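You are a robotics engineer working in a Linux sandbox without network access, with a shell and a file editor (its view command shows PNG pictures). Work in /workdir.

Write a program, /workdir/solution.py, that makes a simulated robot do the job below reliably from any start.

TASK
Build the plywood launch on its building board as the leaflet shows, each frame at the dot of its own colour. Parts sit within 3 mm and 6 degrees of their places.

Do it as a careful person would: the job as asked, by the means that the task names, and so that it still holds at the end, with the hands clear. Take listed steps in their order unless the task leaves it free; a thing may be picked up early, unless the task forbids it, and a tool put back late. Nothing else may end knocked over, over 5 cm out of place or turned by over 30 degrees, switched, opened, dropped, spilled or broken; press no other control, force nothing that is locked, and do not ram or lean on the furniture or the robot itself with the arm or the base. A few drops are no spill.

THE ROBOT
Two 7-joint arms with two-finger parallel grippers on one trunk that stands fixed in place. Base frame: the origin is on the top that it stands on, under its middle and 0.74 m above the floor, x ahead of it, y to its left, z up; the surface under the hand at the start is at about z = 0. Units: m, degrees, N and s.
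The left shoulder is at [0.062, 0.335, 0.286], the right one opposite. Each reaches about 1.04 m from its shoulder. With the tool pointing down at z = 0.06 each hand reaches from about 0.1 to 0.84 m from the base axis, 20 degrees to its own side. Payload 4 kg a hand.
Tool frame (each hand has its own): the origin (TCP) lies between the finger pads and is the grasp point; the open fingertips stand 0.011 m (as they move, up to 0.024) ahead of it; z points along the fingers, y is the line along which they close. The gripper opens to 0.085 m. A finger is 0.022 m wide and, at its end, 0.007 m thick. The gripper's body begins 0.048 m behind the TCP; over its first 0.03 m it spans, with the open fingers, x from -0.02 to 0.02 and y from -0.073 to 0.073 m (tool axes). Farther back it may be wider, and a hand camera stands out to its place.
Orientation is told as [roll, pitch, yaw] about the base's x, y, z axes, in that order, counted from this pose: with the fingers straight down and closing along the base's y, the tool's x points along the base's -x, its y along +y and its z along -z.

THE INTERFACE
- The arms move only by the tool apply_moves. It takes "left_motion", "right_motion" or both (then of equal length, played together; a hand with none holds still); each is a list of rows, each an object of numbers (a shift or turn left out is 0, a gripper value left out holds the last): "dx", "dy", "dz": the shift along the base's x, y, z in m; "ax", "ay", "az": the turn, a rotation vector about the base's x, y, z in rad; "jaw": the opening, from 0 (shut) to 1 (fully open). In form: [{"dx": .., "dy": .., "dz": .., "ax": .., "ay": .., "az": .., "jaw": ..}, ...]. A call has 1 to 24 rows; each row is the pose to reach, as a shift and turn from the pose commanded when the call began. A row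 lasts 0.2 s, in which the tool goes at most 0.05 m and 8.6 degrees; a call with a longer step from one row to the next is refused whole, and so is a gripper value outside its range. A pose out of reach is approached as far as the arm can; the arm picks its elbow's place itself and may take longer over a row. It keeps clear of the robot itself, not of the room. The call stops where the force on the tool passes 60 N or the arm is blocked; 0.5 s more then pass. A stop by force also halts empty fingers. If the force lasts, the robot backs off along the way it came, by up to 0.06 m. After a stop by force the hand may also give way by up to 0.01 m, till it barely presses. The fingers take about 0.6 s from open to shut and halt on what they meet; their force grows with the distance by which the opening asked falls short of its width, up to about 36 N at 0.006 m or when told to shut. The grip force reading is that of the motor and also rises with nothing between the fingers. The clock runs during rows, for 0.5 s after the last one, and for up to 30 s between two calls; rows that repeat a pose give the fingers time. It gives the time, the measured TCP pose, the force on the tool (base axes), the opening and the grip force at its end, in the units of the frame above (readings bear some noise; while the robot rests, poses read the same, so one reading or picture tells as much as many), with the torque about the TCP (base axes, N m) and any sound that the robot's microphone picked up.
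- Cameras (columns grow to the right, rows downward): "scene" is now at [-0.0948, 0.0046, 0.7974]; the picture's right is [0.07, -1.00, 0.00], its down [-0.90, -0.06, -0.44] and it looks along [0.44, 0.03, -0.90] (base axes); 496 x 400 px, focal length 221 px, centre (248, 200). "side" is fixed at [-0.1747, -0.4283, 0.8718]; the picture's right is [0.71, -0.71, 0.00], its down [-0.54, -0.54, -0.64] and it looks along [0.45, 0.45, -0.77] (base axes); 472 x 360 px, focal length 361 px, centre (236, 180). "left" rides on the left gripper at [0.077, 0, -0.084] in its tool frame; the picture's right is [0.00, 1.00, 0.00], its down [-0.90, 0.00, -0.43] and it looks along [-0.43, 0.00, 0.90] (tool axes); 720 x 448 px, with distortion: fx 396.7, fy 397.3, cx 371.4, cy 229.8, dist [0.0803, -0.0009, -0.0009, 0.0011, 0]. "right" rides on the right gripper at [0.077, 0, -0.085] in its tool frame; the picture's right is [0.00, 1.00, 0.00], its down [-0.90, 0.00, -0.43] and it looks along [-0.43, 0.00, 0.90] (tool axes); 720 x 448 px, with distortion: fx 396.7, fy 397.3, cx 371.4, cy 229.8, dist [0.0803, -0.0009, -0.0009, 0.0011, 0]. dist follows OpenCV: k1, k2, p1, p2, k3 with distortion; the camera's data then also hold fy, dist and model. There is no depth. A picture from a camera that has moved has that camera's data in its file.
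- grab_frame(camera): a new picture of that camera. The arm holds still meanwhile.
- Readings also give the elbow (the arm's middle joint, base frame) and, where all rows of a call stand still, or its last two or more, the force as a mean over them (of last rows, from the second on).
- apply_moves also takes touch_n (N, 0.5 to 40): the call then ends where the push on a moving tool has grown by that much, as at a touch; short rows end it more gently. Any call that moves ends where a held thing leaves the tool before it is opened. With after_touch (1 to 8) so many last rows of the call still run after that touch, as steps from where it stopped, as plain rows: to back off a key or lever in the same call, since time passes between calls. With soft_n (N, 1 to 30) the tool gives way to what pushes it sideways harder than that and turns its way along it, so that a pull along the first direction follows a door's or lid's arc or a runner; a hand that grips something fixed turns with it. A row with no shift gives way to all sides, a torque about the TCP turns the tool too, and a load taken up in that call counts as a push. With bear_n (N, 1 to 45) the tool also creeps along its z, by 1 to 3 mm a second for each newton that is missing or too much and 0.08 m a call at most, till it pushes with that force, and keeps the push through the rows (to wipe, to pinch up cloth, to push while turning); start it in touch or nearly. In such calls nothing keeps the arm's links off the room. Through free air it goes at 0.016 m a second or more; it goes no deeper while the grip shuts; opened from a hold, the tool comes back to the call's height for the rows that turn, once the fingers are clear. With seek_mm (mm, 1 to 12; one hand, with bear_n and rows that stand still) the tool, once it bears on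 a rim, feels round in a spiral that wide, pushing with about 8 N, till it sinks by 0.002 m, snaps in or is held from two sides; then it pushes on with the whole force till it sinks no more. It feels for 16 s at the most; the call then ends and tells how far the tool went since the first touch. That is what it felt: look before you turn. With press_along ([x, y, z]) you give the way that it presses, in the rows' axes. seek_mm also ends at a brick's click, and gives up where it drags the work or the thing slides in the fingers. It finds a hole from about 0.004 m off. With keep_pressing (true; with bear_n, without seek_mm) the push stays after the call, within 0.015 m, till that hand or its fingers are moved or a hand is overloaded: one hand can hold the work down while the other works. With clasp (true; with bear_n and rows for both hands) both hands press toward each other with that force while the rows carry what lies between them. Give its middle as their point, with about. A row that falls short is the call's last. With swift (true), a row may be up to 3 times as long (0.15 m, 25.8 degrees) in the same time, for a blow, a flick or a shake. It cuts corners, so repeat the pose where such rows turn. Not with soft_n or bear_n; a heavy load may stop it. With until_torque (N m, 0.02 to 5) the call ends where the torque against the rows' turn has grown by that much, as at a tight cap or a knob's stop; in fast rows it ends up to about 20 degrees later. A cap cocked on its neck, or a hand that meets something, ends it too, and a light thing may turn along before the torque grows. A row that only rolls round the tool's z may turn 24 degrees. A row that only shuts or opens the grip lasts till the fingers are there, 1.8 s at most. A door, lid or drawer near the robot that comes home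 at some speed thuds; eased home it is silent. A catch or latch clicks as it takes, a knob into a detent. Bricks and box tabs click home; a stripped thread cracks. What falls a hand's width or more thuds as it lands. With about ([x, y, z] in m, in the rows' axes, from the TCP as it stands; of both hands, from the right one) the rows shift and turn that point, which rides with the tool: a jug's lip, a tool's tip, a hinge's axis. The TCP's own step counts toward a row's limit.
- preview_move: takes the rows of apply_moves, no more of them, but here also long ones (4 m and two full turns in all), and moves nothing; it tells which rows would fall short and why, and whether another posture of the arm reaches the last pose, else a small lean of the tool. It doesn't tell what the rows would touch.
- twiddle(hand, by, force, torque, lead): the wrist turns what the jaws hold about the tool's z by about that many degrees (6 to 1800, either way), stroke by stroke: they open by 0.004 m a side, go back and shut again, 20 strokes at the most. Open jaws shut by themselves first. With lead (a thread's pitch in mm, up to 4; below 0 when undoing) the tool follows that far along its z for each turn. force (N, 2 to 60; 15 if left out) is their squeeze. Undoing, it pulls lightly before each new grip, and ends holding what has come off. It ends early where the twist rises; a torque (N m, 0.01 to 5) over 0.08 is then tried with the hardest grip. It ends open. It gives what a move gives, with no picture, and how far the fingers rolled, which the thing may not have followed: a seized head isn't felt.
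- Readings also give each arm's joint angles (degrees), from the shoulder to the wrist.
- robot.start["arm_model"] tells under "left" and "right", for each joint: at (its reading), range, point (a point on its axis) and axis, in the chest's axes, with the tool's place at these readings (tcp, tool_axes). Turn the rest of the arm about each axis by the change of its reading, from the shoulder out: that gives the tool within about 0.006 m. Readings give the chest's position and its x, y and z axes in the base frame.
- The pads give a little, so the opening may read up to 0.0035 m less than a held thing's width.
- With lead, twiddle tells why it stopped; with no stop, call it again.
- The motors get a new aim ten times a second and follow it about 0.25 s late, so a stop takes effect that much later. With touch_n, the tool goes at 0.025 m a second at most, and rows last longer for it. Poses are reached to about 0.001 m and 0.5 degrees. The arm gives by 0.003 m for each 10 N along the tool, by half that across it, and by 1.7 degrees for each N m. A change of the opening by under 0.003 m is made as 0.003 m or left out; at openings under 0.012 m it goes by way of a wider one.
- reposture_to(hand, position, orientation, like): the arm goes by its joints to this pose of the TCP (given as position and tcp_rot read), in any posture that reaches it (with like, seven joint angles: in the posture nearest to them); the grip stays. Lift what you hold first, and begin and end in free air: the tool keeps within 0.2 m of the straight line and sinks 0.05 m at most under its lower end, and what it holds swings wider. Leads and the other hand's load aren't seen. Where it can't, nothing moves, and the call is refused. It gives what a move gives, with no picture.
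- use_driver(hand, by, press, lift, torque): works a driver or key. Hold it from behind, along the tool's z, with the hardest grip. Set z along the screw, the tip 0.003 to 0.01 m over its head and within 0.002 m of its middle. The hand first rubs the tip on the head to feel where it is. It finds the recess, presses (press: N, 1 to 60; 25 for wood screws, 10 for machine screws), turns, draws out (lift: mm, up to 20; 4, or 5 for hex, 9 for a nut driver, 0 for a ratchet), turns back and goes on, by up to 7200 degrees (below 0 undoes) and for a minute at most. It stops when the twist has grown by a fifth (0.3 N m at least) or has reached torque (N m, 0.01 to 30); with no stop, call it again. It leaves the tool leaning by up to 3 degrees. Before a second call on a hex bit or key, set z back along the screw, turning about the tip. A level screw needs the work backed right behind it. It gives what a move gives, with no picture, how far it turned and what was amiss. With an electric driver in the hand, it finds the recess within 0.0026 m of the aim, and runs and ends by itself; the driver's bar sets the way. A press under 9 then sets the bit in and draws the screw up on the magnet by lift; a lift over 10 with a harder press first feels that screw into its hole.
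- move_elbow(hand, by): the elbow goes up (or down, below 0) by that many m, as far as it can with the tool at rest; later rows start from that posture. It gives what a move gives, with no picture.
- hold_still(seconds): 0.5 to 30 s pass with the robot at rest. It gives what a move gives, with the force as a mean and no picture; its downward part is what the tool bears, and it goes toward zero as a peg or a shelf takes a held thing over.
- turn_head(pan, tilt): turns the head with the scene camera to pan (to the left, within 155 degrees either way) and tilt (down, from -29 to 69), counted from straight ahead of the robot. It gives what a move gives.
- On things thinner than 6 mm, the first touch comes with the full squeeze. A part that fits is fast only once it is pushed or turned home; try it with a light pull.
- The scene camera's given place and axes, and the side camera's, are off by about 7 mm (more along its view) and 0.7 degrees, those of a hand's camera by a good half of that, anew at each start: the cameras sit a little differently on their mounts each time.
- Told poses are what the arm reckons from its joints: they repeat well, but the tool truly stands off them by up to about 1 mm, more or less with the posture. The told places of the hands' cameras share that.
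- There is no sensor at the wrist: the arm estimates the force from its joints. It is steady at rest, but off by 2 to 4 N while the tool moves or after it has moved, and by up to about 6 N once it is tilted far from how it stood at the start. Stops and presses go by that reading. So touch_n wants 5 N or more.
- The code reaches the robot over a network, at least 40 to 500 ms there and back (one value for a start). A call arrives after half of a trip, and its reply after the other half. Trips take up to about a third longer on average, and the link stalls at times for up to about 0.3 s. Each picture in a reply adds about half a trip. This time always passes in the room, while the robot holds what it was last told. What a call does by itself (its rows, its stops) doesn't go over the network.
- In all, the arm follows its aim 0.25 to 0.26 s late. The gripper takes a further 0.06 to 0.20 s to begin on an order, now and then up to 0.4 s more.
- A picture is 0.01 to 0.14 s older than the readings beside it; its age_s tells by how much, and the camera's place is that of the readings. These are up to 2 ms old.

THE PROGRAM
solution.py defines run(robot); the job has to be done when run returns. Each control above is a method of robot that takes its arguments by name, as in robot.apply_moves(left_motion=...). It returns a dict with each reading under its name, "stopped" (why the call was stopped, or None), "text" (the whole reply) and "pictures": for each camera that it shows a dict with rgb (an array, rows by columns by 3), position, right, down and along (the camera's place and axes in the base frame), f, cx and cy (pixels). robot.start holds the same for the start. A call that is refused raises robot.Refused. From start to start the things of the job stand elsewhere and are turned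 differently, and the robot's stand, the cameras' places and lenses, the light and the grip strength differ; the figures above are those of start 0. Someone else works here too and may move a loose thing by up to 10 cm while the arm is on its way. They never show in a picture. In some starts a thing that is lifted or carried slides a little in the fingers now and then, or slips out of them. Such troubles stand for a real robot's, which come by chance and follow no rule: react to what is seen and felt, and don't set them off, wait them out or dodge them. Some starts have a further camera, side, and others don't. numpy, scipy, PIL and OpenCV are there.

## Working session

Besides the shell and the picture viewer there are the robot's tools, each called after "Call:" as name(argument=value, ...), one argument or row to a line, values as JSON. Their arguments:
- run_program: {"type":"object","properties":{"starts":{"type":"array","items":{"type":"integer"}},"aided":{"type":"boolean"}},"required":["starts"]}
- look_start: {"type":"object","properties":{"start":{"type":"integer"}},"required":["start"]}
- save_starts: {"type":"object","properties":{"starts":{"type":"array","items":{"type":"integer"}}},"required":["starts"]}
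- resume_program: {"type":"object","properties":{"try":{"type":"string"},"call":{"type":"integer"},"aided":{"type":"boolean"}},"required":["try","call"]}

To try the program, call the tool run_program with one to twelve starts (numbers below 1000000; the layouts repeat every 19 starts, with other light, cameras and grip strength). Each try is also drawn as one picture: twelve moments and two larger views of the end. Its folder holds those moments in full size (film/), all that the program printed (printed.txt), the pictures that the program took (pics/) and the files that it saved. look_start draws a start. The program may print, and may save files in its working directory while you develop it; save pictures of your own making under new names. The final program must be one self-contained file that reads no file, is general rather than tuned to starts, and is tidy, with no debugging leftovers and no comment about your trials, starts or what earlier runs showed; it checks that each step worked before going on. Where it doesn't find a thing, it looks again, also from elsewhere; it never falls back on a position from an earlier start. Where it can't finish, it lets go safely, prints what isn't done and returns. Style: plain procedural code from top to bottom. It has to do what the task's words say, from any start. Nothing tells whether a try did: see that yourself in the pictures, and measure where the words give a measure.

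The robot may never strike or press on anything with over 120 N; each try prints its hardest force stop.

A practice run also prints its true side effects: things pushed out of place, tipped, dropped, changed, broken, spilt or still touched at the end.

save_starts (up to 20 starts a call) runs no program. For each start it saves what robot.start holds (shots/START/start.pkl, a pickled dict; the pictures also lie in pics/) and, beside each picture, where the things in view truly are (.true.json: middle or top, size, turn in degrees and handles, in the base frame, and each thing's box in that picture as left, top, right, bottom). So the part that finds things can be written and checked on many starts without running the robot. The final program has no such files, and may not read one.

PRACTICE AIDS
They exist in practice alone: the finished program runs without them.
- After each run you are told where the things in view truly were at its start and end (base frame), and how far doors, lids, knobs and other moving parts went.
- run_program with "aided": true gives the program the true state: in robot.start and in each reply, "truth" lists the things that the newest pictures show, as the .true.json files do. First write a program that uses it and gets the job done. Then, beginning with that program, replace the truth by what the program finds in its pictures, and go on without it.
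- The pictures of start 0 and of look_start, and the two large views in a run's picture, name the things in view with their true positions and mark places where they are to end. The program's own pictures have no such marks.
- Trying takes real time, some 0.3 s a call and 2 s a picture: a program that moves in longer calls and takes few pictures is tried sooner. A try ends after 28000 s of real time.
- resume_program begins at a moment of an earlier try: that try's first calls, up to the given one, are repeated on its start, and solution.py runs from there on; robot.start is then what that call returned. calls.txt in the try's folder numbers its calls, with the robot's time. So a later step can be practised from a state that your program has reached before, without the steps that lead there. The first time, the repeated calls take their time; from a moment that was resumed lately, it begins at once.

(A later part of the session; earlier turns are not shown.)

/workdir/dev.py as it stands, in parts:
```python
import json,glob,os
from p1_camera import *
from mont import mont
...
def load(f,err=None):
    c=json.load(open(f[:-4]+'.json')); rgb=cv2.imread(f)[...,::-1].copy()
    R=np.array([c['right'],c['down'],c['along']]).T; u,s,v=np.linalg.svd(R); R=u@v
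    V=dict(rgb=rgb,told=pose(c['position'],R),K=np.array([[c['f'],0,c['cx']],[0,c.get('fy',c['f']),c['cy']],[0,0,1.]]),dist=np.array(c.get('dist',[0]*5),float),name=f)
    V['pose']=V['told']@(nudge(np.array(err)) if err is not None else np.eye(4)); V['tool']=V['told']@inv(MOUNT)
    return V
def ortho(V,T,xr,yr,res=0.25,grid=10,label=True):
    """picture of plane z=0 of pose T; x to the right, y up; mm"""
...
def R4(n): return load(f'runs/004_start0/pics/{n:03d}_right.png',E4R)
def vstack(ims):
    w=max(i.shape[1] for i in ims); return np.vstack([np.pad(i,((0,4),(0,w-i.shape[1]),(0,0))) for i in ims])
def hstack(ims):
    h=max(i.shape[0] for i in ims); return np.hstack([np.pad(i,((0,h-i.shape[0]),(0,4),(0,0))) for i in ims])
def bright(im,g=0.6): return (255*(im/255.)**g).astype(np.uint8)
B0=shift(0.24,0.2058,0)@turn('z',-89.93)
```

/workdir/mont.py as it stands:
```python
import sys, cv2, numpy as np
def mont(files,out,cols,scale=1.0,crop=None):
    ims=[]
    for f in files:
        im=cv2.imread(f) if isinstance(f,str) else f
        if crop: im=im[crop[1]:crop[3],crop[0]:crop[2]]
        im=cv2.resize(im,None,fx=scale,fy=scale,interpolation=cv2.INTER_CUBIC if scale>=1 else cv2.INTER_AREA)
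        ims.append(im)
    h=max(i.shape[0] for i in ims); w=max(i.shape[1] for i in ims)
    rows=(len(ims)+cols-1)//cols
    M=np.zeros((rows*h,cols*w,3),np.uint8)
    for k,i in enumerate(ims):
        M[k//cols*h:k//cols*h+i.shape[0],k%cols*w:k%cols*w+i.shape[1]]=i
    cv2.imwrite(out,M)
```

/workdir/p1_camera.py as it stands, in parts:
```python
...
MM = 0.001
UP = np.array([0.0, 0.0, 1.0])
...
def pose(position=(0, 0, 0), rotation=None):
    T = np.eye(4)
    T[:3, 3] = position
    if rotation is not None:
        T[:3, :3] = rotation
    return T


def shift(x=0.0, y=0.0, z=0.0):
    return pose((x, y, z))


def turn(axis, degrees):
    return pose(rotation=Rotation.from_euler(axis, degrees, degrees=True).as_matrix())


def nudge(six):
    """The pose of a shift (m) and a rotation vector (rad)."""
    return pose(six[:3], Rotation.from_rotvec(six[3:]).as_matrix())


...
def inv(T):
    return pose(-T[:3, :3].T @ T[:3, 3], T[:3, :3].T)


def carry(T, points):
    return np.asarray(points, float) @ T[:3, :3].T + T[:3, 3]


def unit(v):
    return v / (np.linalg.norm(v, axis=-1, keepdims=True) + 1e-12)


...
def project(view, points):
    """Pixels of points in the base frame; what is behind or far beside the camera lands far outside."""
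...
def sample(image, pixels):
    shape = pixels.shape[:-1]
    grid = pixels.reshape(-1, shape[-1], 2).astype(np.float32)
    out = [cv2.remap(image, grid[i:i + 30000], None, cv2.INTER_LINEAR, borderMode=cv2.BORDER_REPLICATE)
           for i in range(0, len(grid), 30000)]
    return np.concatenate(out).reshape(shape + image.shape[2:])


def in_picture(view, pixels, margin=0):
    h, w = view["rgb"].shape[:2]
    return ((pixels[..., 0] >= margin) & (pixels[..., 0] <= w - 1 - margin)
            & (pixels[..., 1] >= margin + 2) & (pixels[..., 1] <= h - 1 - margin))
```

View /workdir/view/a.png

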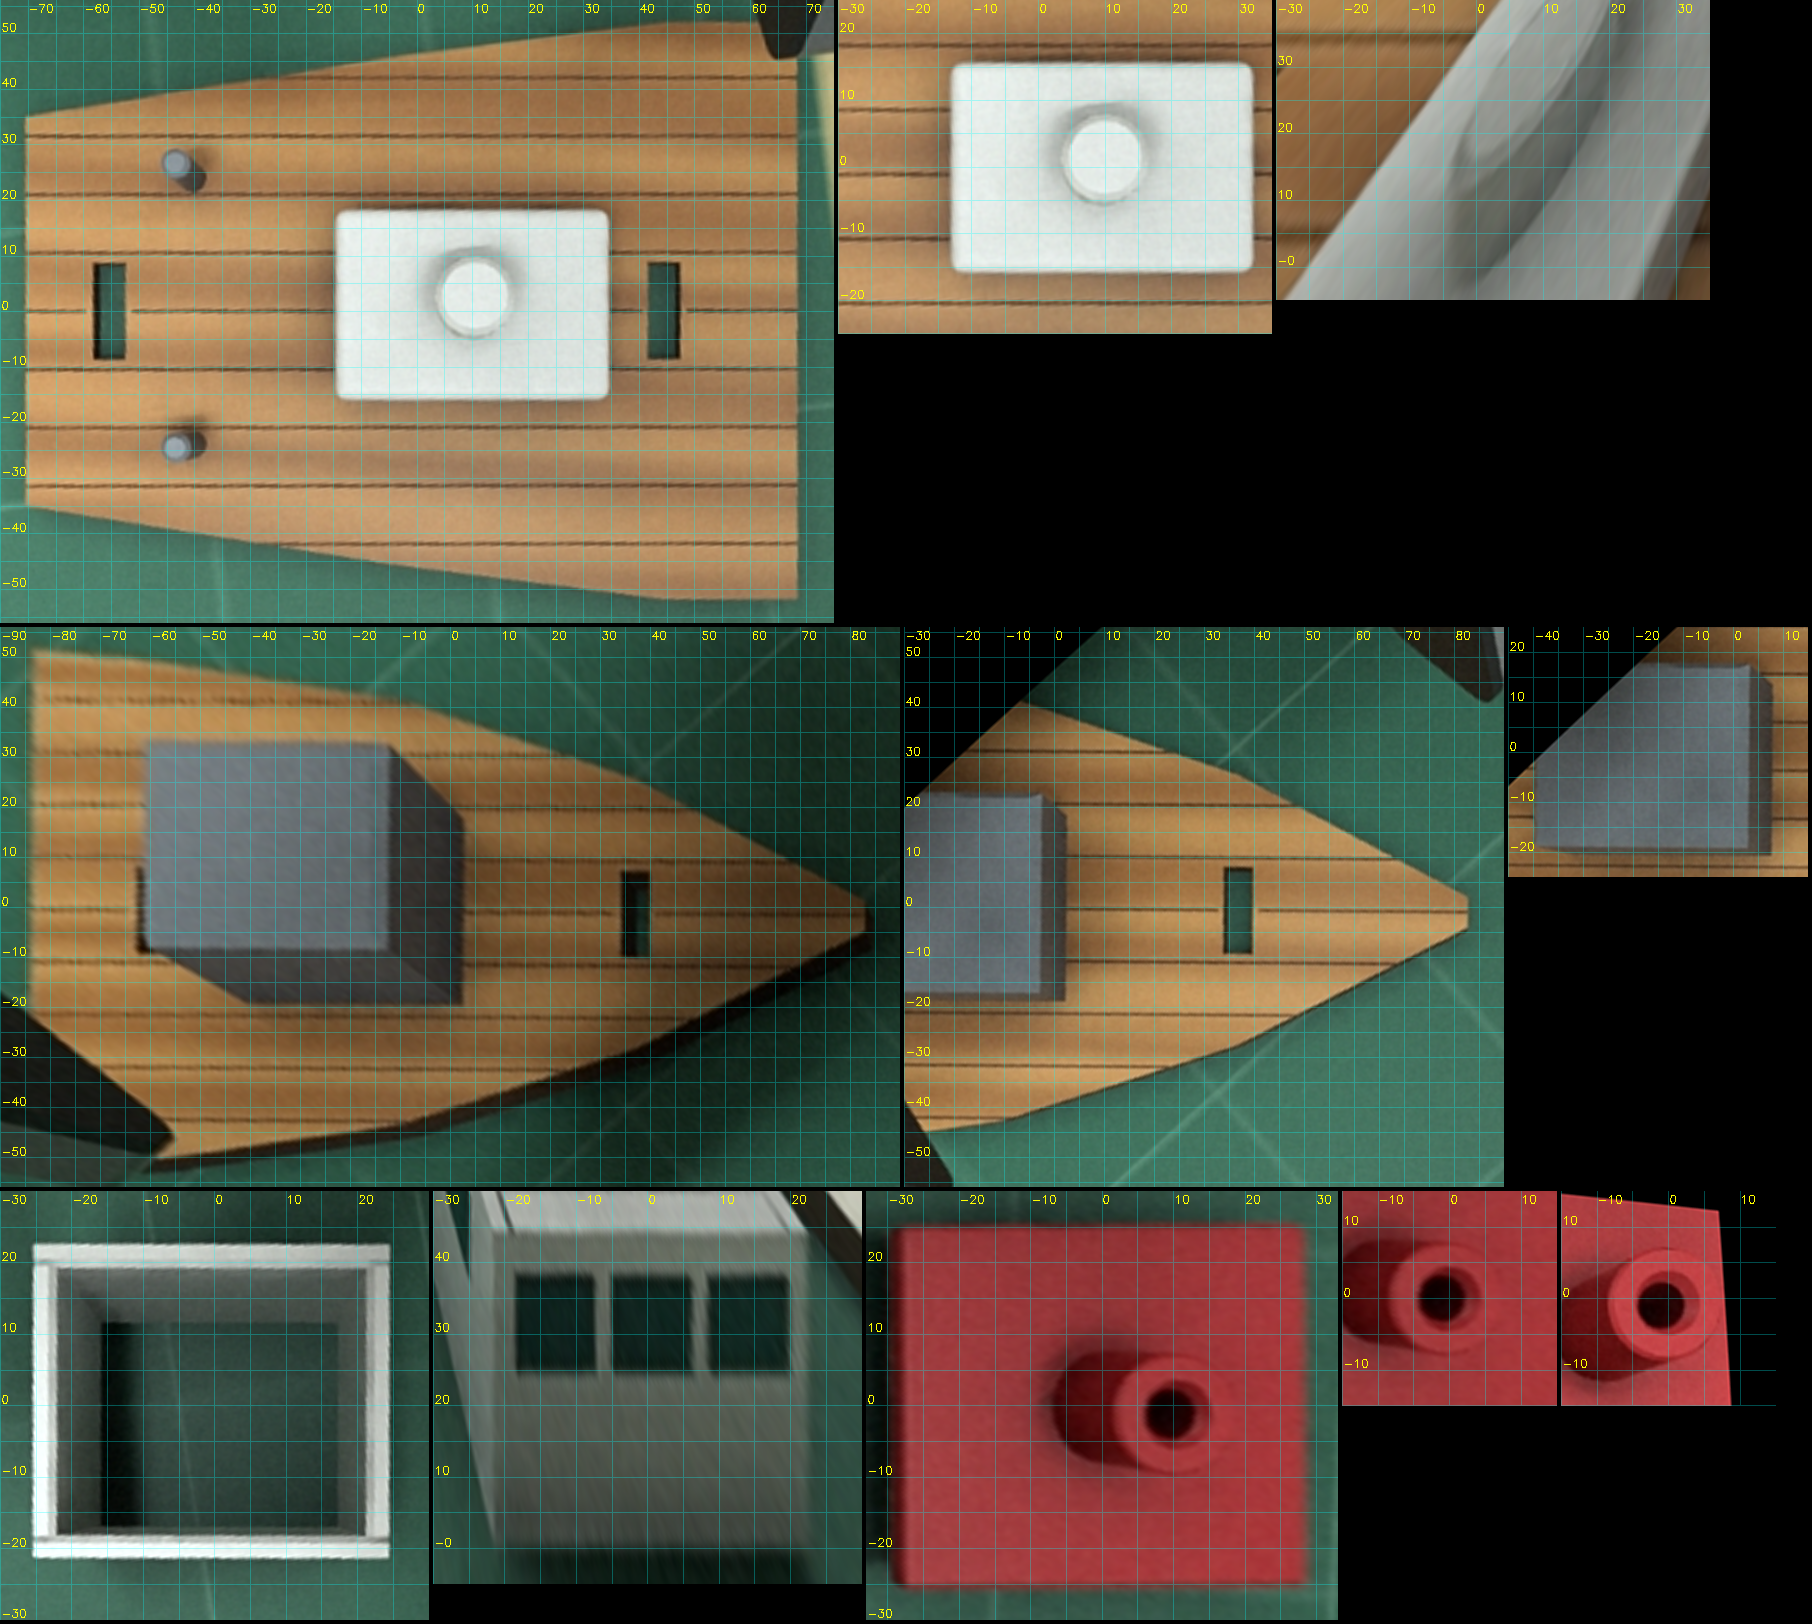

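```bash
cd /workdir
cat > p2_shapes.py <<'E'


# ---------------------------------------------------------------- shapes (sizes in mm)

def box(x0, x1, y0, y1):
    return [(x0, y0), (x1, y0), (x1, y1), (x0, y1)]


def ring(radius, x=0, y=0):
    return [(x + radius * np.cos(a), y + radius * np.sin(a)) for a in np.linspace(0, 2 * np.pi, 28, endpoint=False)]


def prism(loops, z0, z1, place=np.eye(4)):
    """Outlines (the first outside, the others holes) drawn out from z0 to z1. With z0 == z1 it is a print."""
    return {"loops": [np.array(loop, float) * MM for loop in loops], "z": (z0 * MM, z1 * MM), "place": place}


def along_x(loops, x0, x1):
    """A prism whose outline is given as (y, z)."""
    return prism(loops, x0, x1, turn("z", 90) @ turn("x", 90))


def along_y(loops, y0, y1):
    """A prism whose outline is given as (x, z)."""
    return prism(loops, -y1, -y0, turn("x", 90))


def mirrored(half):
    """An outline that is the same on both sides of its second axis, from its half."""
    return half + [(-a, b) for a, b in reversed(half) if a]


def shape(prisms, step=1.5, unseen=()):
    """Solids, and points along their edges. The unseen prisms are solid but add no edges."""
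    rows, solids = [], []

    def add_edge(a, b, place, left=np.zeros(3), right=np.zeros(3)):
        length = np.linalg.norm(b - a)
        count = max(1, int(round(length / (step * MM))))
        for t in (np.arange(count) + 0.5) / count:
            rows.append(np.r_[carry(place, a + t * (b - a)), (np.array([(b - a) / length, left, right]) @ place[:3, :3].T).ravel()])

    for item in prisms:
        z0, z1 = item["z"]
        for loop in item["loops"]:
            for before, here, after in zip(np.roll(loop, 1, 0), loop, np.roll(loop, -1, 0)):
                for z in {z0, z1}:
                    add_edge(np.r_[here, z], np.r_[after, z], item["place"])
                if z1 > z0:
                    sides = [np.cross(unit(np.r_[d, 0]), UP) for d in (here - before, after - here)]
                    add_edge(np.r_[here, z0], np.r_[here, z1], item["place"], *(sides if sides[0] @ sides[1] > 0.9 else []))
    for item in list(prisms) + list(unseen):
        if item["z"][1] > item["z"][0]:
            solids.append({"into": inv(item["place"]), "z": item["z"], "from": np.concatenate(item["loops"]),
                           "to": np.concatenate([np.roll(loop, -1, 0) for loop in item["loops"]])})
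    rows = np.array(rows).reshape(-1, 12)
    return {"points": rows[:, :3], "tangents": rows[:, 3:6], "sides": (rows[:, 6:9], rows[:, 9:]), "solids": solids}


def within(solid, flat):
    a, b = solid["from"], solid["to"]
    x, y = flat[:, :1], flat[:, 1:2]
    spans = (a[:, 1] > y) != (b[:, 1] > y)
    slope = (b[:, 0] - a[:, 0]) / np.where(a[:, 1] == b[:, 1], 1, b[:, 1] - a[:, 1])
    return (spans & (x < a[:, 0] + (y - a[:, 1]) * slope)).sum(1) % 2 == 1


def hidden(eye, points, things):
    """Which of the points lie, seen from the eye, behind any of the things, given as (shape, pose)."""
    def side(p, q, r):
        return (q[..., 0] - p[..., 0]) * (r[..., 1] - p[..., 1]) > (q[..., 1] - p[..., 1]) * (r[..., 0] - p[..., 0])

    out = np.zeros(len(points), bool)
    points = points + 0.5 * MM * unit(eye - points)
    for model, T in things:
        for solid in model["solids"]:
            into = solid["into"] @ inv(T)
            e = carry(into, eye)
            d = carry(into, points) - e
            ends = (np.array(solid["z"]) - e[2]) / np.where(abs(d[:, 2:]) < 1e-9, 1e-9, d[:, 2:])
            t0, t1 = np.maximum(ends.min(1), 0), np.minimum(ends.max(1), 1)
            p, q = e[:2] + t0[:, None] * d[:, :2], e[:2] + t1[:, None] * d[:, :2]
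            a, b = solid["from"], solid["to"]
            near = np.flatnonzero(~out & (t0 < t1) & (np.maximum(p, q) > a.min(0)).all(1) & (np.minimum(p, q) < a.max(0)).all(1))
            if len(near):
                p, q = p[near, None], q[near, None]
                crosses = (side(p, q, a) != side(p, q, b)) & (side(a, b, p) != side(a, b, q))
                out[near] = crosses.any(1) | within(solid, p[:, 0])
    return out
E
cat > p3_fit.py <<'E'


# ---------------------------------------------------------------- fitting shapes to the edges in pictures

def edges_in_view(view, model, T, screens):
    """The numbers of a shape's edge points that the view shows, their pixels and the directions across them."""
    eye = view["pose"][:3, 3]
    points = carry(T, model["points"])
    sight = carry(inv(T), eye) - model["points"]
    outline = (model["sides"][0] * sight).sum(1) * (model["sides"][1] * sight).sum(1) <= 0
    pixels = project(view, points)
    along = project(view, carry(T, model["points"] + MM * model["tangents"])) - pixels
    seen = np.flatnonzero(outline & in_picture(view, pixels, 5) & (np.linalg.norm(along, axis=1) > 0.3))
    seen = seen[~hidden(eye, points[seen], [(model, T)] + view["screens"] + list(screens))]
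    return seen, pixels[seen], unit(along[seen])[:, ::-1] * [1, -1]


def edge_strength(view, pixels, across, offsets):
    """How strong an edge, lying as expected, is at each offset across each pixel."""
    if "slopes" not in view:
        smooth = cv2.GaussianBlur(np.sqrt(view["rgb"].astype(np.float32) + 8) * 20, (0, 0), 0.7)
        view["slopes"] = [cv2.Scharr(smooth, -1, dx, 1 - dx, scale=1 / 32) for dx in (1, 0)]
    along = across[:, ::-1] * [1, -1]
    line = pixels[:, None] + offsets[:, None] * across[:, None]
    gx, gy = [sum(sample(slope, line + k * along[:, None]) for k in (-1.5, 0, 1.5)) / 3 for slope in view["slopes"]]
    normal = np.linalg.norm(gx * across[:, :1, None] + gy * across[:, 1:, None], axis=2)
    askew = np.linalg.norm(gx * along[:, :1, None] + gy * along[:, 1:, None], axis=2)
    return np.maximum(normal - askew, 0)


def linearise(shots, x, offsets, screens, most):
    """Edge strengths across all seen points, and how far (pixels) each point moves across its edge with each unknown."""
    strengths, rates = [np.zeros((0, len(offsets)))], [np.zeros((0, len(x)))]
    for view, model, place in shots:
        seen, pixels, across = edges_in_view(view, model, place(x), screens)
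        keep = np.unique(np.linspace(0, len(seen) - 1, min(len(seen), most)).astype(int))
        if len(keep):
            points, pixels, across = model["points"][seen[keep]], pixels[keep], across[keep]
            strengths.append(edge_strength(view, pixels, across, offsets))
            rates.append(np.stack([((project(view, carry(place(x + d), points)) - pixels) * across).sum(1) / 1e-5
                                   for d in 1e-5 * np.eye(len(x))], 1))
    return np.concatenate(strengths), np.concatenate(rates)


def search(shots, x, ranges, screens):
    """The best values of the unknowns on a grid that reaches so far about x."""
    offsets = np.arange(-80.0, 81.0)
    strength, rates = linearise(shots, x, offsets, screens, 500 // len(shots))
    if len(rates) < 10:
        return x
    sweeps = np.percentile(abs(rates), 85, axis=0) * ranges
    step = 1.0
    while np.prod(2 * np.ceil(sweeps / step) + 1) > 30000:
        step *= 1.15
    axes = [np.linspace(-r, r, 2 * int(n) + 1) if n else [0.0] for r, n in zip(ranges, np.ceil(sweeps / step))]
    grid = np.stack(np.meshgrid(*axes), -1).reshape(-1, len(x))
    merit = cv2.dilate((strength / (strength + 6)).astype(np.float32), np.ones((1, 2 * int(step / 2) + 1)))
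    merit = cv2.GaussianBlur(merit, (7, 1), 0.4 * step)
    merit[:, [0, -1]] = 0
    total = np.zeros(len(grid))
    for row, rate in zip(merit, rates):
        total += row[np.clip(grid @ rate + 80.5, 0, 160).astype(int)]
    return x + grid[np.argmax(total * (1 - 0.03 * ((grid / np.maximum(ranges, 1e-9)) ** 2).sum(1)))]


def fit(shots, spreads, ranges=None, screens=(), x=None):
    """Finds the unknowns x that lay shapes on their edges. A shot is (view, shape, function from x to the shape's pose).

    Returns x, the share of the seen edge points that lie on an edge, and their number."""
    spreads = np.array(spreads, float)
    x = np.zeros(len(spreads)) if x is None else x
    if ranges is not None:
        for part in (1, 0.3):
            x = search(shots, x, np.array(ranges, float) * part, screens)
    offsets = np.arange(-4, 4.01, 0.25)
    for reach in (2.0, 1.3, 1.0, 0.8):
        strength, rates = linearise(shots, x, offsets, screens, 700)
        if len(rates) < 10:
            return x, 0.0, len(rates)
        strength = cv2.GaussianBlur(strength, (7, 1), 1.3)
        peak = (strength[:, 1:-1] >= strength[:, :-2]) & (strength[:, 1:-1] > strength[:, 2:])
        best = 1 + np.argmax(peak * np.sqrt(strength[:, 1:-1]) * np.exp(-0.5 * (offsets[1:-1] / reach) ** 2), 1)
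        a, b, c = [strength[np.arange(len(best)), best + k] for k in (-1, 0, 1)]
        found = offsets[best] + 0.25 * np.clip((a - c) / np.minimum(2 * (a - 2 * b + c), -1e-6), -0.5, 0.5)
        trust = peak.any(1) * b ** 2 / (b ** 2 + 16)
        step = np.zeros(len(x))
        for _ in range(6):
            weight = trust / (1 + ((found - rates @ step) / (0.6 * reach)) ** 2)
            step = np.linalg.solve(rates.T @ (rates * weight[:, None]) + np.diag(spreads ** -2.0),
                                   rates.T @ (weight * found) - x / spreads ** 2)
        x = x + step
    return x, float(np.mean((abs(found - rates @ step) < 1.0) & (trust > 0.3))), len(rates)
E
cat > p2b_parts.py <<'E'


# ---------------------------------------------------------------- the kit
# The boat's frame: x to the bow from the red station, y to port, z up from the bench.
# A part's own frame lies the same way, with its origin under its middle.

STATIONS = {"red": 0, "orange": 50, "yellow": 100, "green": 150, "blue": 200, "purple": 247}


def board_shape():
    items = [prism([box(-40, 310, -65, 65)], 0, 12)]
    items += [prism([ring(9.8, x, -52)], 12.05, 12.05) for x in STATIONS.values()]
    items += [prism([box(x - 0.9, x + 0.9, -39, 57)], 12.05, 12.05) for x in STATIONS.values()]
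    for x in (25, 175, 223.5):
        for s in (1, -1):
            items.append(along_x([[(s * 2.2, 12), (s * 10, 12), (s * 10, 26), (s * 4.5, 26), (s * 2.2, 23)]], x - 10, x + 10))
    items.append(along_y([[(-15.5, 12), (-15.5, 23), (-18, 26), (-26, 26), (-26, 12)]], -10, 10))
    items.append(along_y([[(260.5, 12), (272, 12), (272, 26), (267.5, 26)]], -10, 10))
    return shape(items, 2.5)
E
cat > build_dev.sh <<'E'
cat p1_camera.py p2_shapes.py p2b_parts.py p3_fit.py $(ls p[4-9]*.py 2>/dev/null) > core.py
E
sh build_dev.sh; sed -i 's/from p1_camera import/from core import/; s/,name=f)/,name=f,screens=[])/' dev.py
cat >> dev.py <<'E'
def overlay(V,things,scale=2,crop=None,screens=(),g=0.75,pad=14):
    im=cv2.resize(bright(V['rgb'][...,::-1],g),None,fx=scale,fy=scale,interpolation=cv2.INTER_CUBIC); allp=[]
    for m,T in things:
        seen,px,ac=edges_in_view(V,m,T,[t for t in list(things)+list(screens) if t[1] is not T]); allp.append(px)
        for p in (px+.5)*scale-.5: cv2.circle(im,(int(round(p[0]*16)),int(round(p[1]*16))),int(10),(255,0,255),-1,cv2.LINE_AA,4)
    if crop=='auto':
        a=np.concatenate(allp); crop=(*np.maximum(a.min(0)-pad,0),*(a.max(0)+pad)) if len(a) else None
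    if crop: im=im[int(crop[1]*scale):int(crop[3]*scale),int(crop[0]*scale):int(crop[2]*scale)]
    return im
def calibrate(Vs,B,model,verbose=True):
    def place(V): return lambda x: V['pose']@inv(V['told']@nudge(x[:6]))@B@nudge(x[6:])
    return place
E
cat > t1.py <<'E'
from dev import *
import time
M=board_shape(); print(len(M['points']))
Vs=[R4(n) for n in (6,9,13,16,19,23,27,30,62,66)]
for V in Vs:
    t=time.time()
    x,q,n=fit([(V,M,lambda x:B0@nudge(np.r_[x,0,0,0]))],[.01]*3,[.005,.005,.003]); print(np.round(x*1e3,2),round(q,2),n,round(time.time()-t,2))
a=hstack([overlay(R4(27),[(M,B0)],5,(300,140,440,390)),overlay(R4(30),[(M,B0)],5,(310,220,420,370))])
b=overlay(R4(19),[(M,B0)],4,(350,190,590,310)); c=overlay(R4(23),[(M,B0)],4,(250,190,480,310))
cv2.imwrite('view/a.png',hstack([a,vstack([b,c])]))
E
python3 t1.py
```

```text
2016
[ 0.02 -0.32 -0.9 ] 0.88 700 0.1
[ 0.06 -0.31 -0.65] 0.88 700 0.09
[-0.09 -0.26 -0.58] 0.85 700 0.09
[-0.07 -0.53 -0.44] 0.86 700 0.1
[ 0.08 -0.52 -0.98] 0.68 700 0.11
[-0.03 -0.44 -1.03] 0.59 700 0.11
[-0.22 -0.62 -0.95] 0.84 700 0.11
[-0.43 -0.38 -0.72] 0.81 639 0.1
[-0.13 -0.38 -0.46] 0.63 700 0.1
[ 0.18 -0.49 -0.44] 0.86 700 0.1
```

View /workdir/view/a.png

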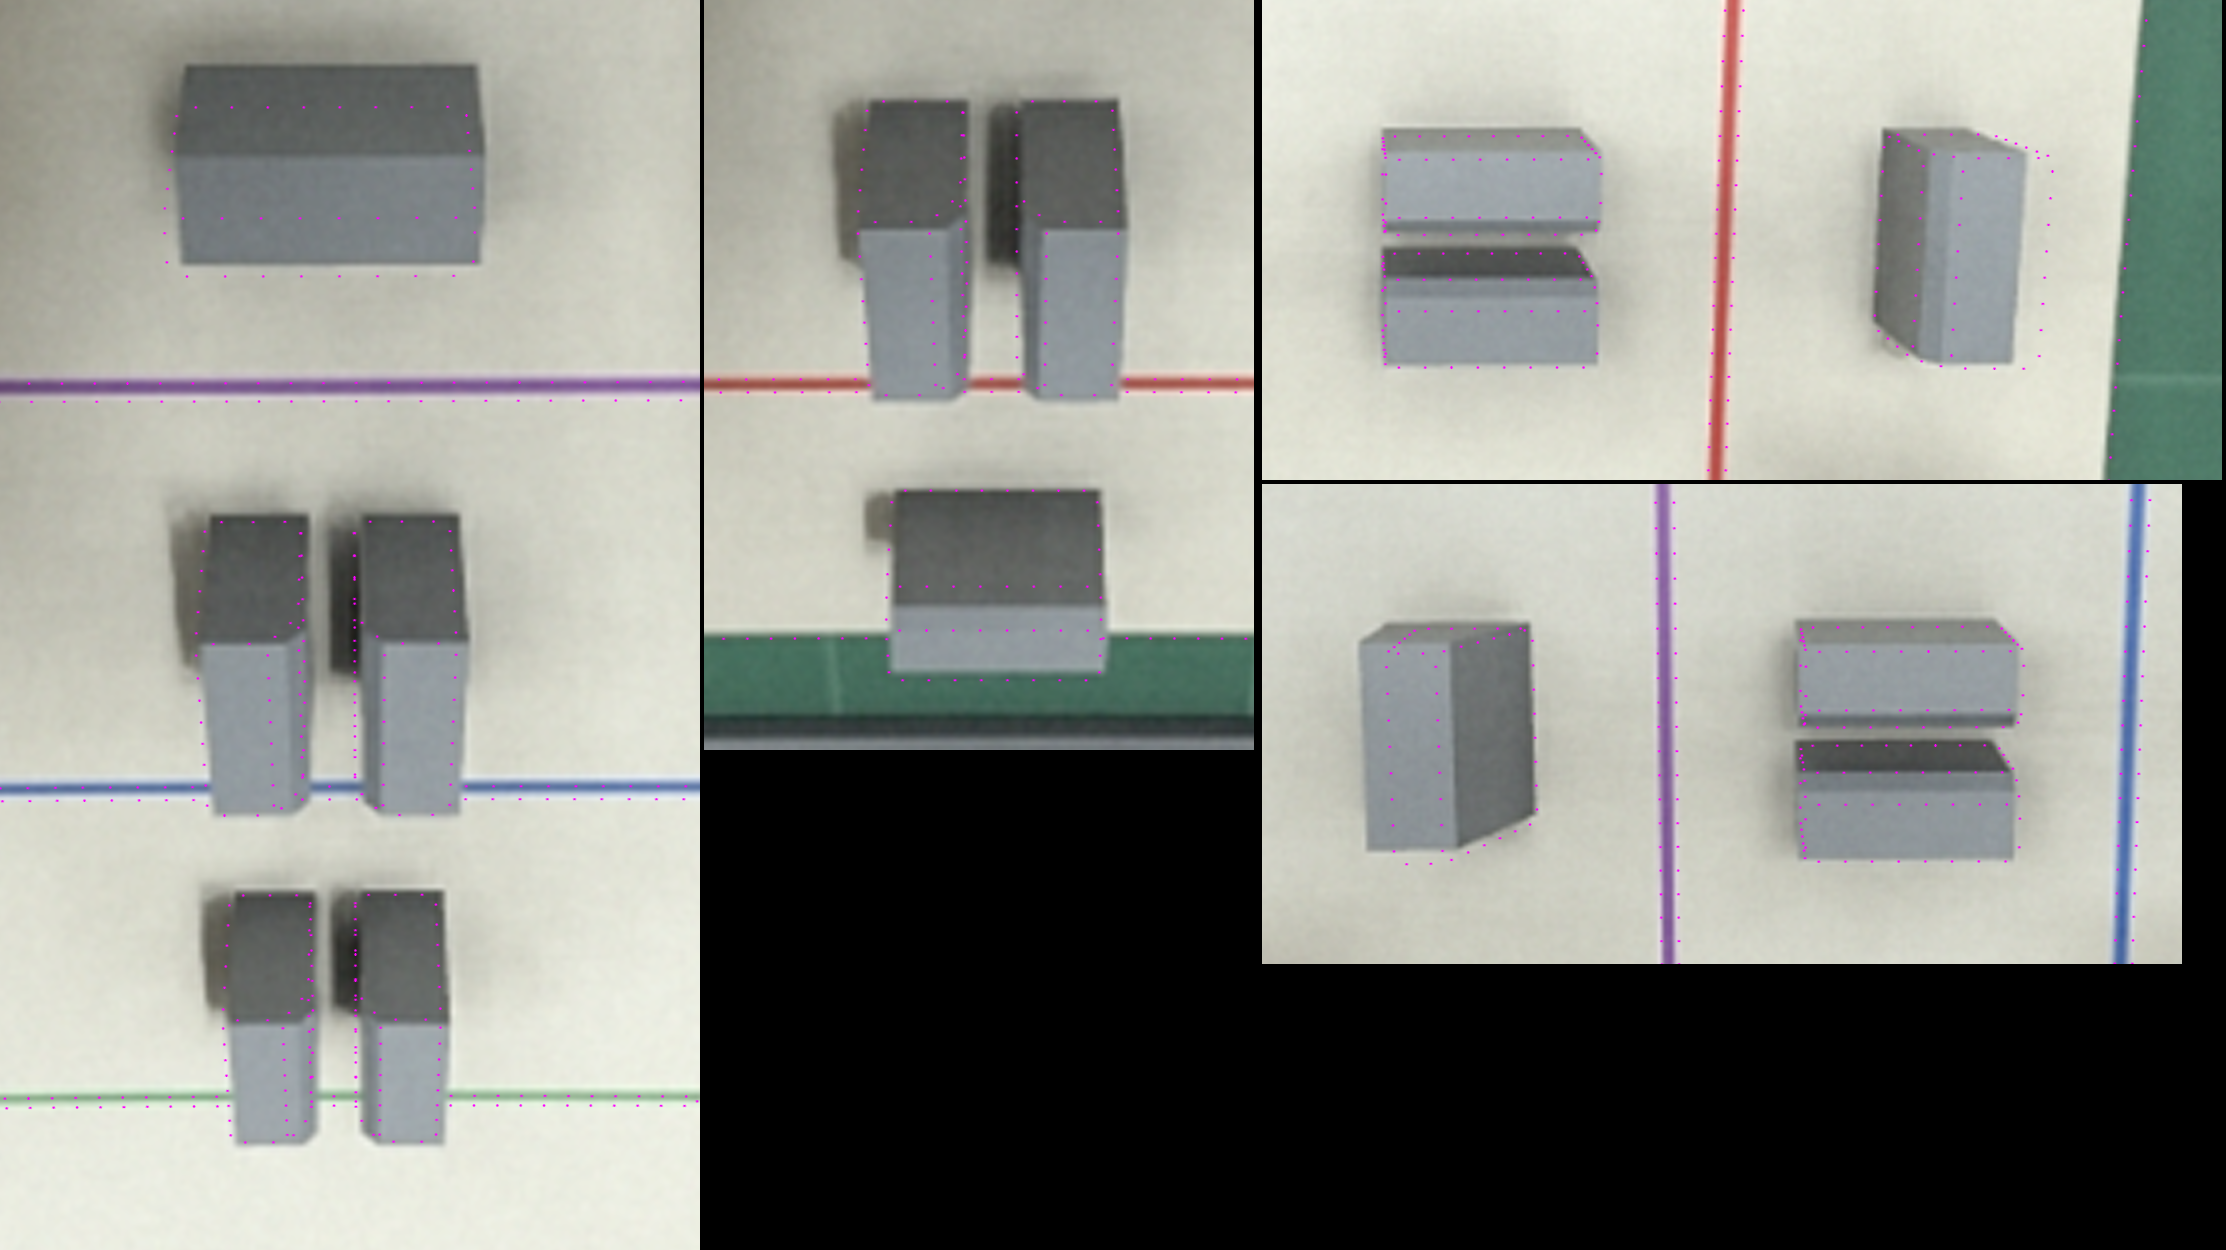

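```bash
cd /workdir; cat >> dev.py <<'E'
def fit_dims(builder,par,obs,groups=None,gs=(.002,.002,.0005,.002,.002,.02),vs=(.0002,)*3+(.0005,)*3,ps=1.0,reaches=(3,3,2,2,1.3,1,1,.8),show=True):
    """builder(**par)->shape; obs=[(view,T,group)]; returns par, poses"""
    names=list(par); p0=np.array([par[k] for k in names],float); G=1+max(o[2] for o in obs); n=len(names)
    x=np.zeros(n+6*G+6*len(obs)); sp=np.r_[[ps]*n,np.tile(gs,G),np.tile(vs,len(obs))]
    offs=np.arange(-7,7.01,.25)
    def P(i,x): return obs[i][1]@nudge(x[n+6*obs[i][2]:][:6])@nudge(x[n+6*G+6*i:][:6])
    for reach in reaches:
        pp=p0+x[:n]+1.234e-4; M=builder(**dict(zip(names,pp))); Md=[builder(**dict(zip(names,pp+1e-5*e))) for e in np.eye(n)]
        J=[];F=[];W=[]
        for i,(V,T,g) in enumerate(obs):
            seen,px,ac=edges_in_view(V,M,P(i,x),[])
            if not len(seen): continue
            st=cv2.GaussianBlur(edge_strength(V,px,ac,offs),(7,1),1.3)
            peak=(st[:,1:-1]>=st[:,:-2])&(st[:,1:-1]>st[:,2:]); b=1+np.argmax(peak*np.sqrt(st[:,1:-1])*np.exp(-.5*(offs[1:-1]/reach)**2),1)
            a_,b_,c_=[st[np.arange(len(b)),b+k] for k in(-1,0,1)]
            F.append(offs[b]+.25*np.clip((a_-c_)/np.minimum(2*(a_-2*b_+c_),-1e-6),-.5,.5)); W.append(peak.any(1)*b_**2/(b_**2+16))
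            j=np.zeros((len(seen),len(x)))
            for k in range(n):
                if len(Md[k]['points'])==len(M['points']): j[:,k]=((project(V,carry(P(i,x),Md[k]['points'][seen]))-px)*ac).sum(1)/1e-5
            for k in list(range(n+6*g,n+6*g+6))+list(range(n+6*G+6*i,n+6*G+6*i+6)):
                d=np.zeros(len(x)); d[k]=1e-6; j[:,k]=((project(V,carry(P(i,x+d),M['points'][seen]))-px)*ac).sum(1)/1e-6
            J.append(j)
        J=np.concatenate(J);F=np.concatenate(F);W=np.concatenate(W); s=np.zeros(len(x))
        for _ in range(8):
            w=W/(1+((F-J@s)/(.6*reach))**2); H=J.T@(J*w[:,None])+np.diag(sp**-2.); s=np.linalg.solve(H,J.T@(w*F)-x/sp**2)
        x=x+s
    sd=np.sqrt(np.diag(np.linalg.inv(H)))
    out=dict(zip(names,p0+x[:n]))
    if show:
        print(' '.join('%s=%.2f(%.2f)'%(k,out[k],sd[i]) for i,k in enumerate(names)),'| inl %.2f'%np.mean((abs(F-J@s)<1)&(W>.3)))
        print(' groups',[np.round(x[n+6*g:][:6]*1e3,1).tolist() for g in range(G)])
    return out,[P(i,x) for i in range(len(obs))]
E
cat > t1.py <<'E'
from dev import *
def b(x0,x1,w,h,r,dy,lw,l0,l1,c1,c2,c3,bl,g,o,bh,cw,ch,s0,s1,s2,s3,sw,f0,f1,f2,fh,st5):
    ST=[0,50,100,150,200,st5]
    items = [prism([box(x0, x1, -w, w)], h-12, h)]
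    items += [prism([ring(r, x, dy)], h+.05, h+.05) for x in ST]
    items += [prism([box(x - lw, x + lw, l0, l1)], h+.05, h+.05) for x in ST]
    for x in (c1, c2, c3):
        for s in (1, -1):
            items.append(along_x([[(s * g, h), (s * o, h), (s * o, bh), (s * cw, bh), (s * g, ch)]], x - bl, x + bl))
    items.append(along_y([[(s0, h), (s0, s3), (s1, bh), (s2, bh), (s2, h)]], -sw, sw))
    items.append(along_y([[(f0, h), (f1, h), (f1, fh), (f2, fh)]], -sw, sw))
    return shape(items, 2)
par=dict(x0=-40,x1=310,w=65,h=12,r=9.8,dy=-52,lw=.8,l0=-39,l1=57,c1=25,c2=175,c3=223.5,bl=10,g=2.2,o=10,bh=26,cw=3.6,ch=24.5,s0=-15.5,s1=-17,s2=-24,s3=24.5,sw=10,f0=260.5,f1=275,f2=267,fh=26,st5=247)
B=B0@shift(0,-.0004,-.0005)
obs=[(R4(n),B,0) for n in (6,9,13,16,19,23,27,30,62,66)]
p,Ts=fit_dims(b,par,obs); M=b(**p)
a=hstack([overlay(R4(27),[(M,Ts[6])],4,(300,140,440,320)),overlay(R4(30),[(M,Ts[7])],4,(310,220,420,370))])
b=overlay(R4(19),[(M,Ts[4])],3,(350,190,590,310)); c=overlay(R4(23),[(M,Ts[5])],3,(250,190,480,310))
cv2.imwrite('view/a.png',hstack([a,vstack([b,c])]))
E
python3 t1.py
```

```text
x0=-39.63(0.05) x1=309.74(0.05) w=64.77(0.02) h=11.96(0.34) r=9.78(0.02) dy=-51.35(0.03) lw=0.87(0.01) l0=-39.09(0.09) l1=57.26(0.11) c1=25.06(0.03) c2=174.97(0.05) c3=223.94(0.05) bl=10.01(0.03) g=2.21(0.02) o=10.21(0.02) bh=27.04(0.34) cw=3.64(0.03) ch=25.50(0.36) s0=-15.40(0.08) s1=-16.81(0.12) s2=-23.40(0.09) s3=25.37(0.36) sw=10.03(0.00) f0=260.62(0.09) f1=274.91(0.06) f2=266.50(0.07) fh=24.08(0.34) st5=247.04(0.04) | inl 0.91
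 groups [[0.0, -0.1, 0.2, 0.7, 0.8, -0.0]]
```

View /workdir/view/a.png

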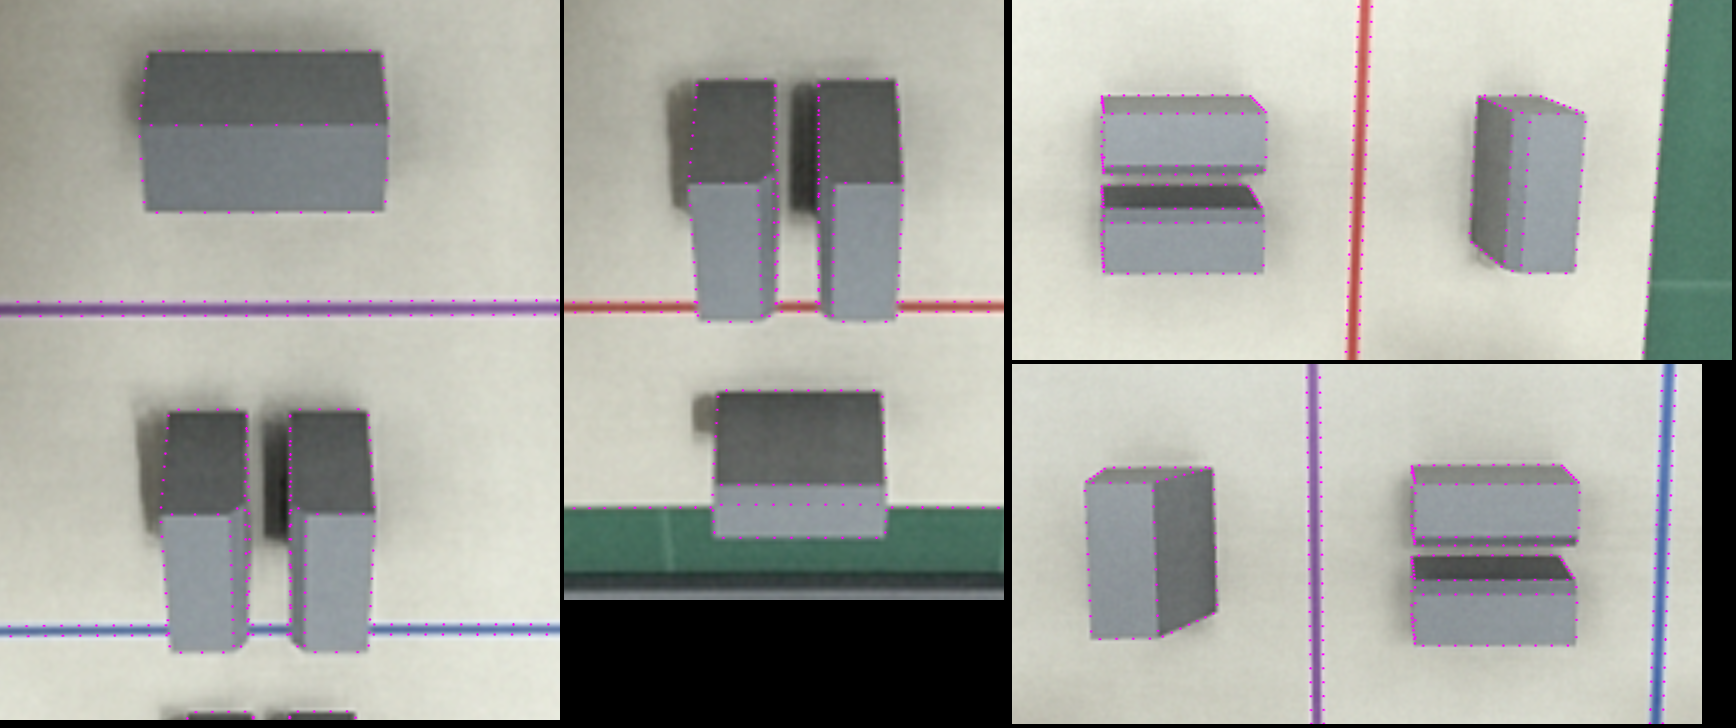

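```bash
cd /workdir; python3 - <<'E'
import re
s=open('p2b_parts.py').read()
i=s.index('def board_shape')
s=s[:i]+'''def board_shape():
    items = [prism([box(-39.7, 309.7, -64.8, 64.8)], 0, 12)]
    items += [prism([ring(9.8, x, -51.35)], 12.05, 12.05) for x in STATIONS.values()]
    items += [prism([box(x - 0.87, x + 0.87, -39.1, 57.2)], 12.05, 12.05) for x in STATIONS.values()]
    for x in (25, 175, 224):
        for s in (1, -1):
            items.append(along_x([[(s * 2.2, 12), (s * 10.2, 12), (s * 10.2, 27), (s * 3.7, 27), (s * 2.2, 25.5)]], x - 10, x + 10))
    items.append(along_y([[(-15.4, 12), (-15.4, 25.5), (-16.9, 27), (-23.4, 27), (-23.4, 12)]], -10, 10))
    items.append(along_y([[(260.6, 12), (275, 12), (275, 24), (266.5, 24)]], -10, 10))
    return shape(items, 2.5)
'''
open('p2b_parts.py','w').write(s)
E
sh build_dev.sh
sed -i "s/^B0=.*/B0=shift(0.2395,0.2058,-0.0003)@turn('z',-89.93)/" dev.py
cat > t1.py <<'E'
from dev import *
M=board_shape()
Vs=[load(f'runs/004_start0/pics/{n:03d}_left.png') for n in (70,74,78)]+[load('runs/005_start0/pics/024_left.png')]
place=calibrate(Vs,B0,M)
sh=[(V,M,place(V)) for V in Vs]
x,q,n=fit(sh,[.01]*3+[.01]*3+[.0003]*3+[.001]*3,[.012,.012,.012]+[0]*9); print(x.round(5).tolist(),q,n)
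x,q,n=fit(sh,[.01]*3+[.01]*3+[.0003]*3+[.001]*3,x=x); print(x.round(5).tolist(),q,n)
E=x[:6]
G=load('runs/005_start0/pics/019_right.png')['tool']
V=load('runs/005_start0/pics/018_left.png',E)
a=ortho(V,G@shift(x=-0.015)@turn('z',90)@turn('x',90),(-90,90),(-170,35),0.3)
V=load('runs/005_start0/pics/016_left.png',E)
G=pose((0.35,-0.0995,0.2497),np.diag([1.,-1,-1]))
b=ortho(V,G@turn('x',90),(-80,120),(-170,35),0.3)
V=load('runs/004_start0/pics/074_left.png',E)
def FP(x,y): return shift(x,y+.002,0.004)@turn('x',90)
c=vstack([hstack([bright(ortho(V,FP(*p),(-52,52),(-3,72),0.2,5)) for p in ps]) for ps in (((.235,.405),(.365,.405),(.365,.3525)),((.235,.3525),(.235,.3),(.365,.3)))])
cv2.imwrite('view/a.png',vstack([bright(hstack([a,b]),.5),c]))
E
python3 t1.py
```

```text
[-0.00063, 0.00083, -0.00651, -0.00035, -0.00269, 0.00039, -0.00029, 0.00073, -0.00042, 0.00096, -0.00012, -0.00124] 0.7289799402475459 2343
[-0.00067, 0.00087, -0.0066, -0.00041, -0.00243, 0.00033, -0.0003, 0.00077, -0.00039, 0.00087, -0.00018, -0.00113] 0.7332479726845924 2343
```

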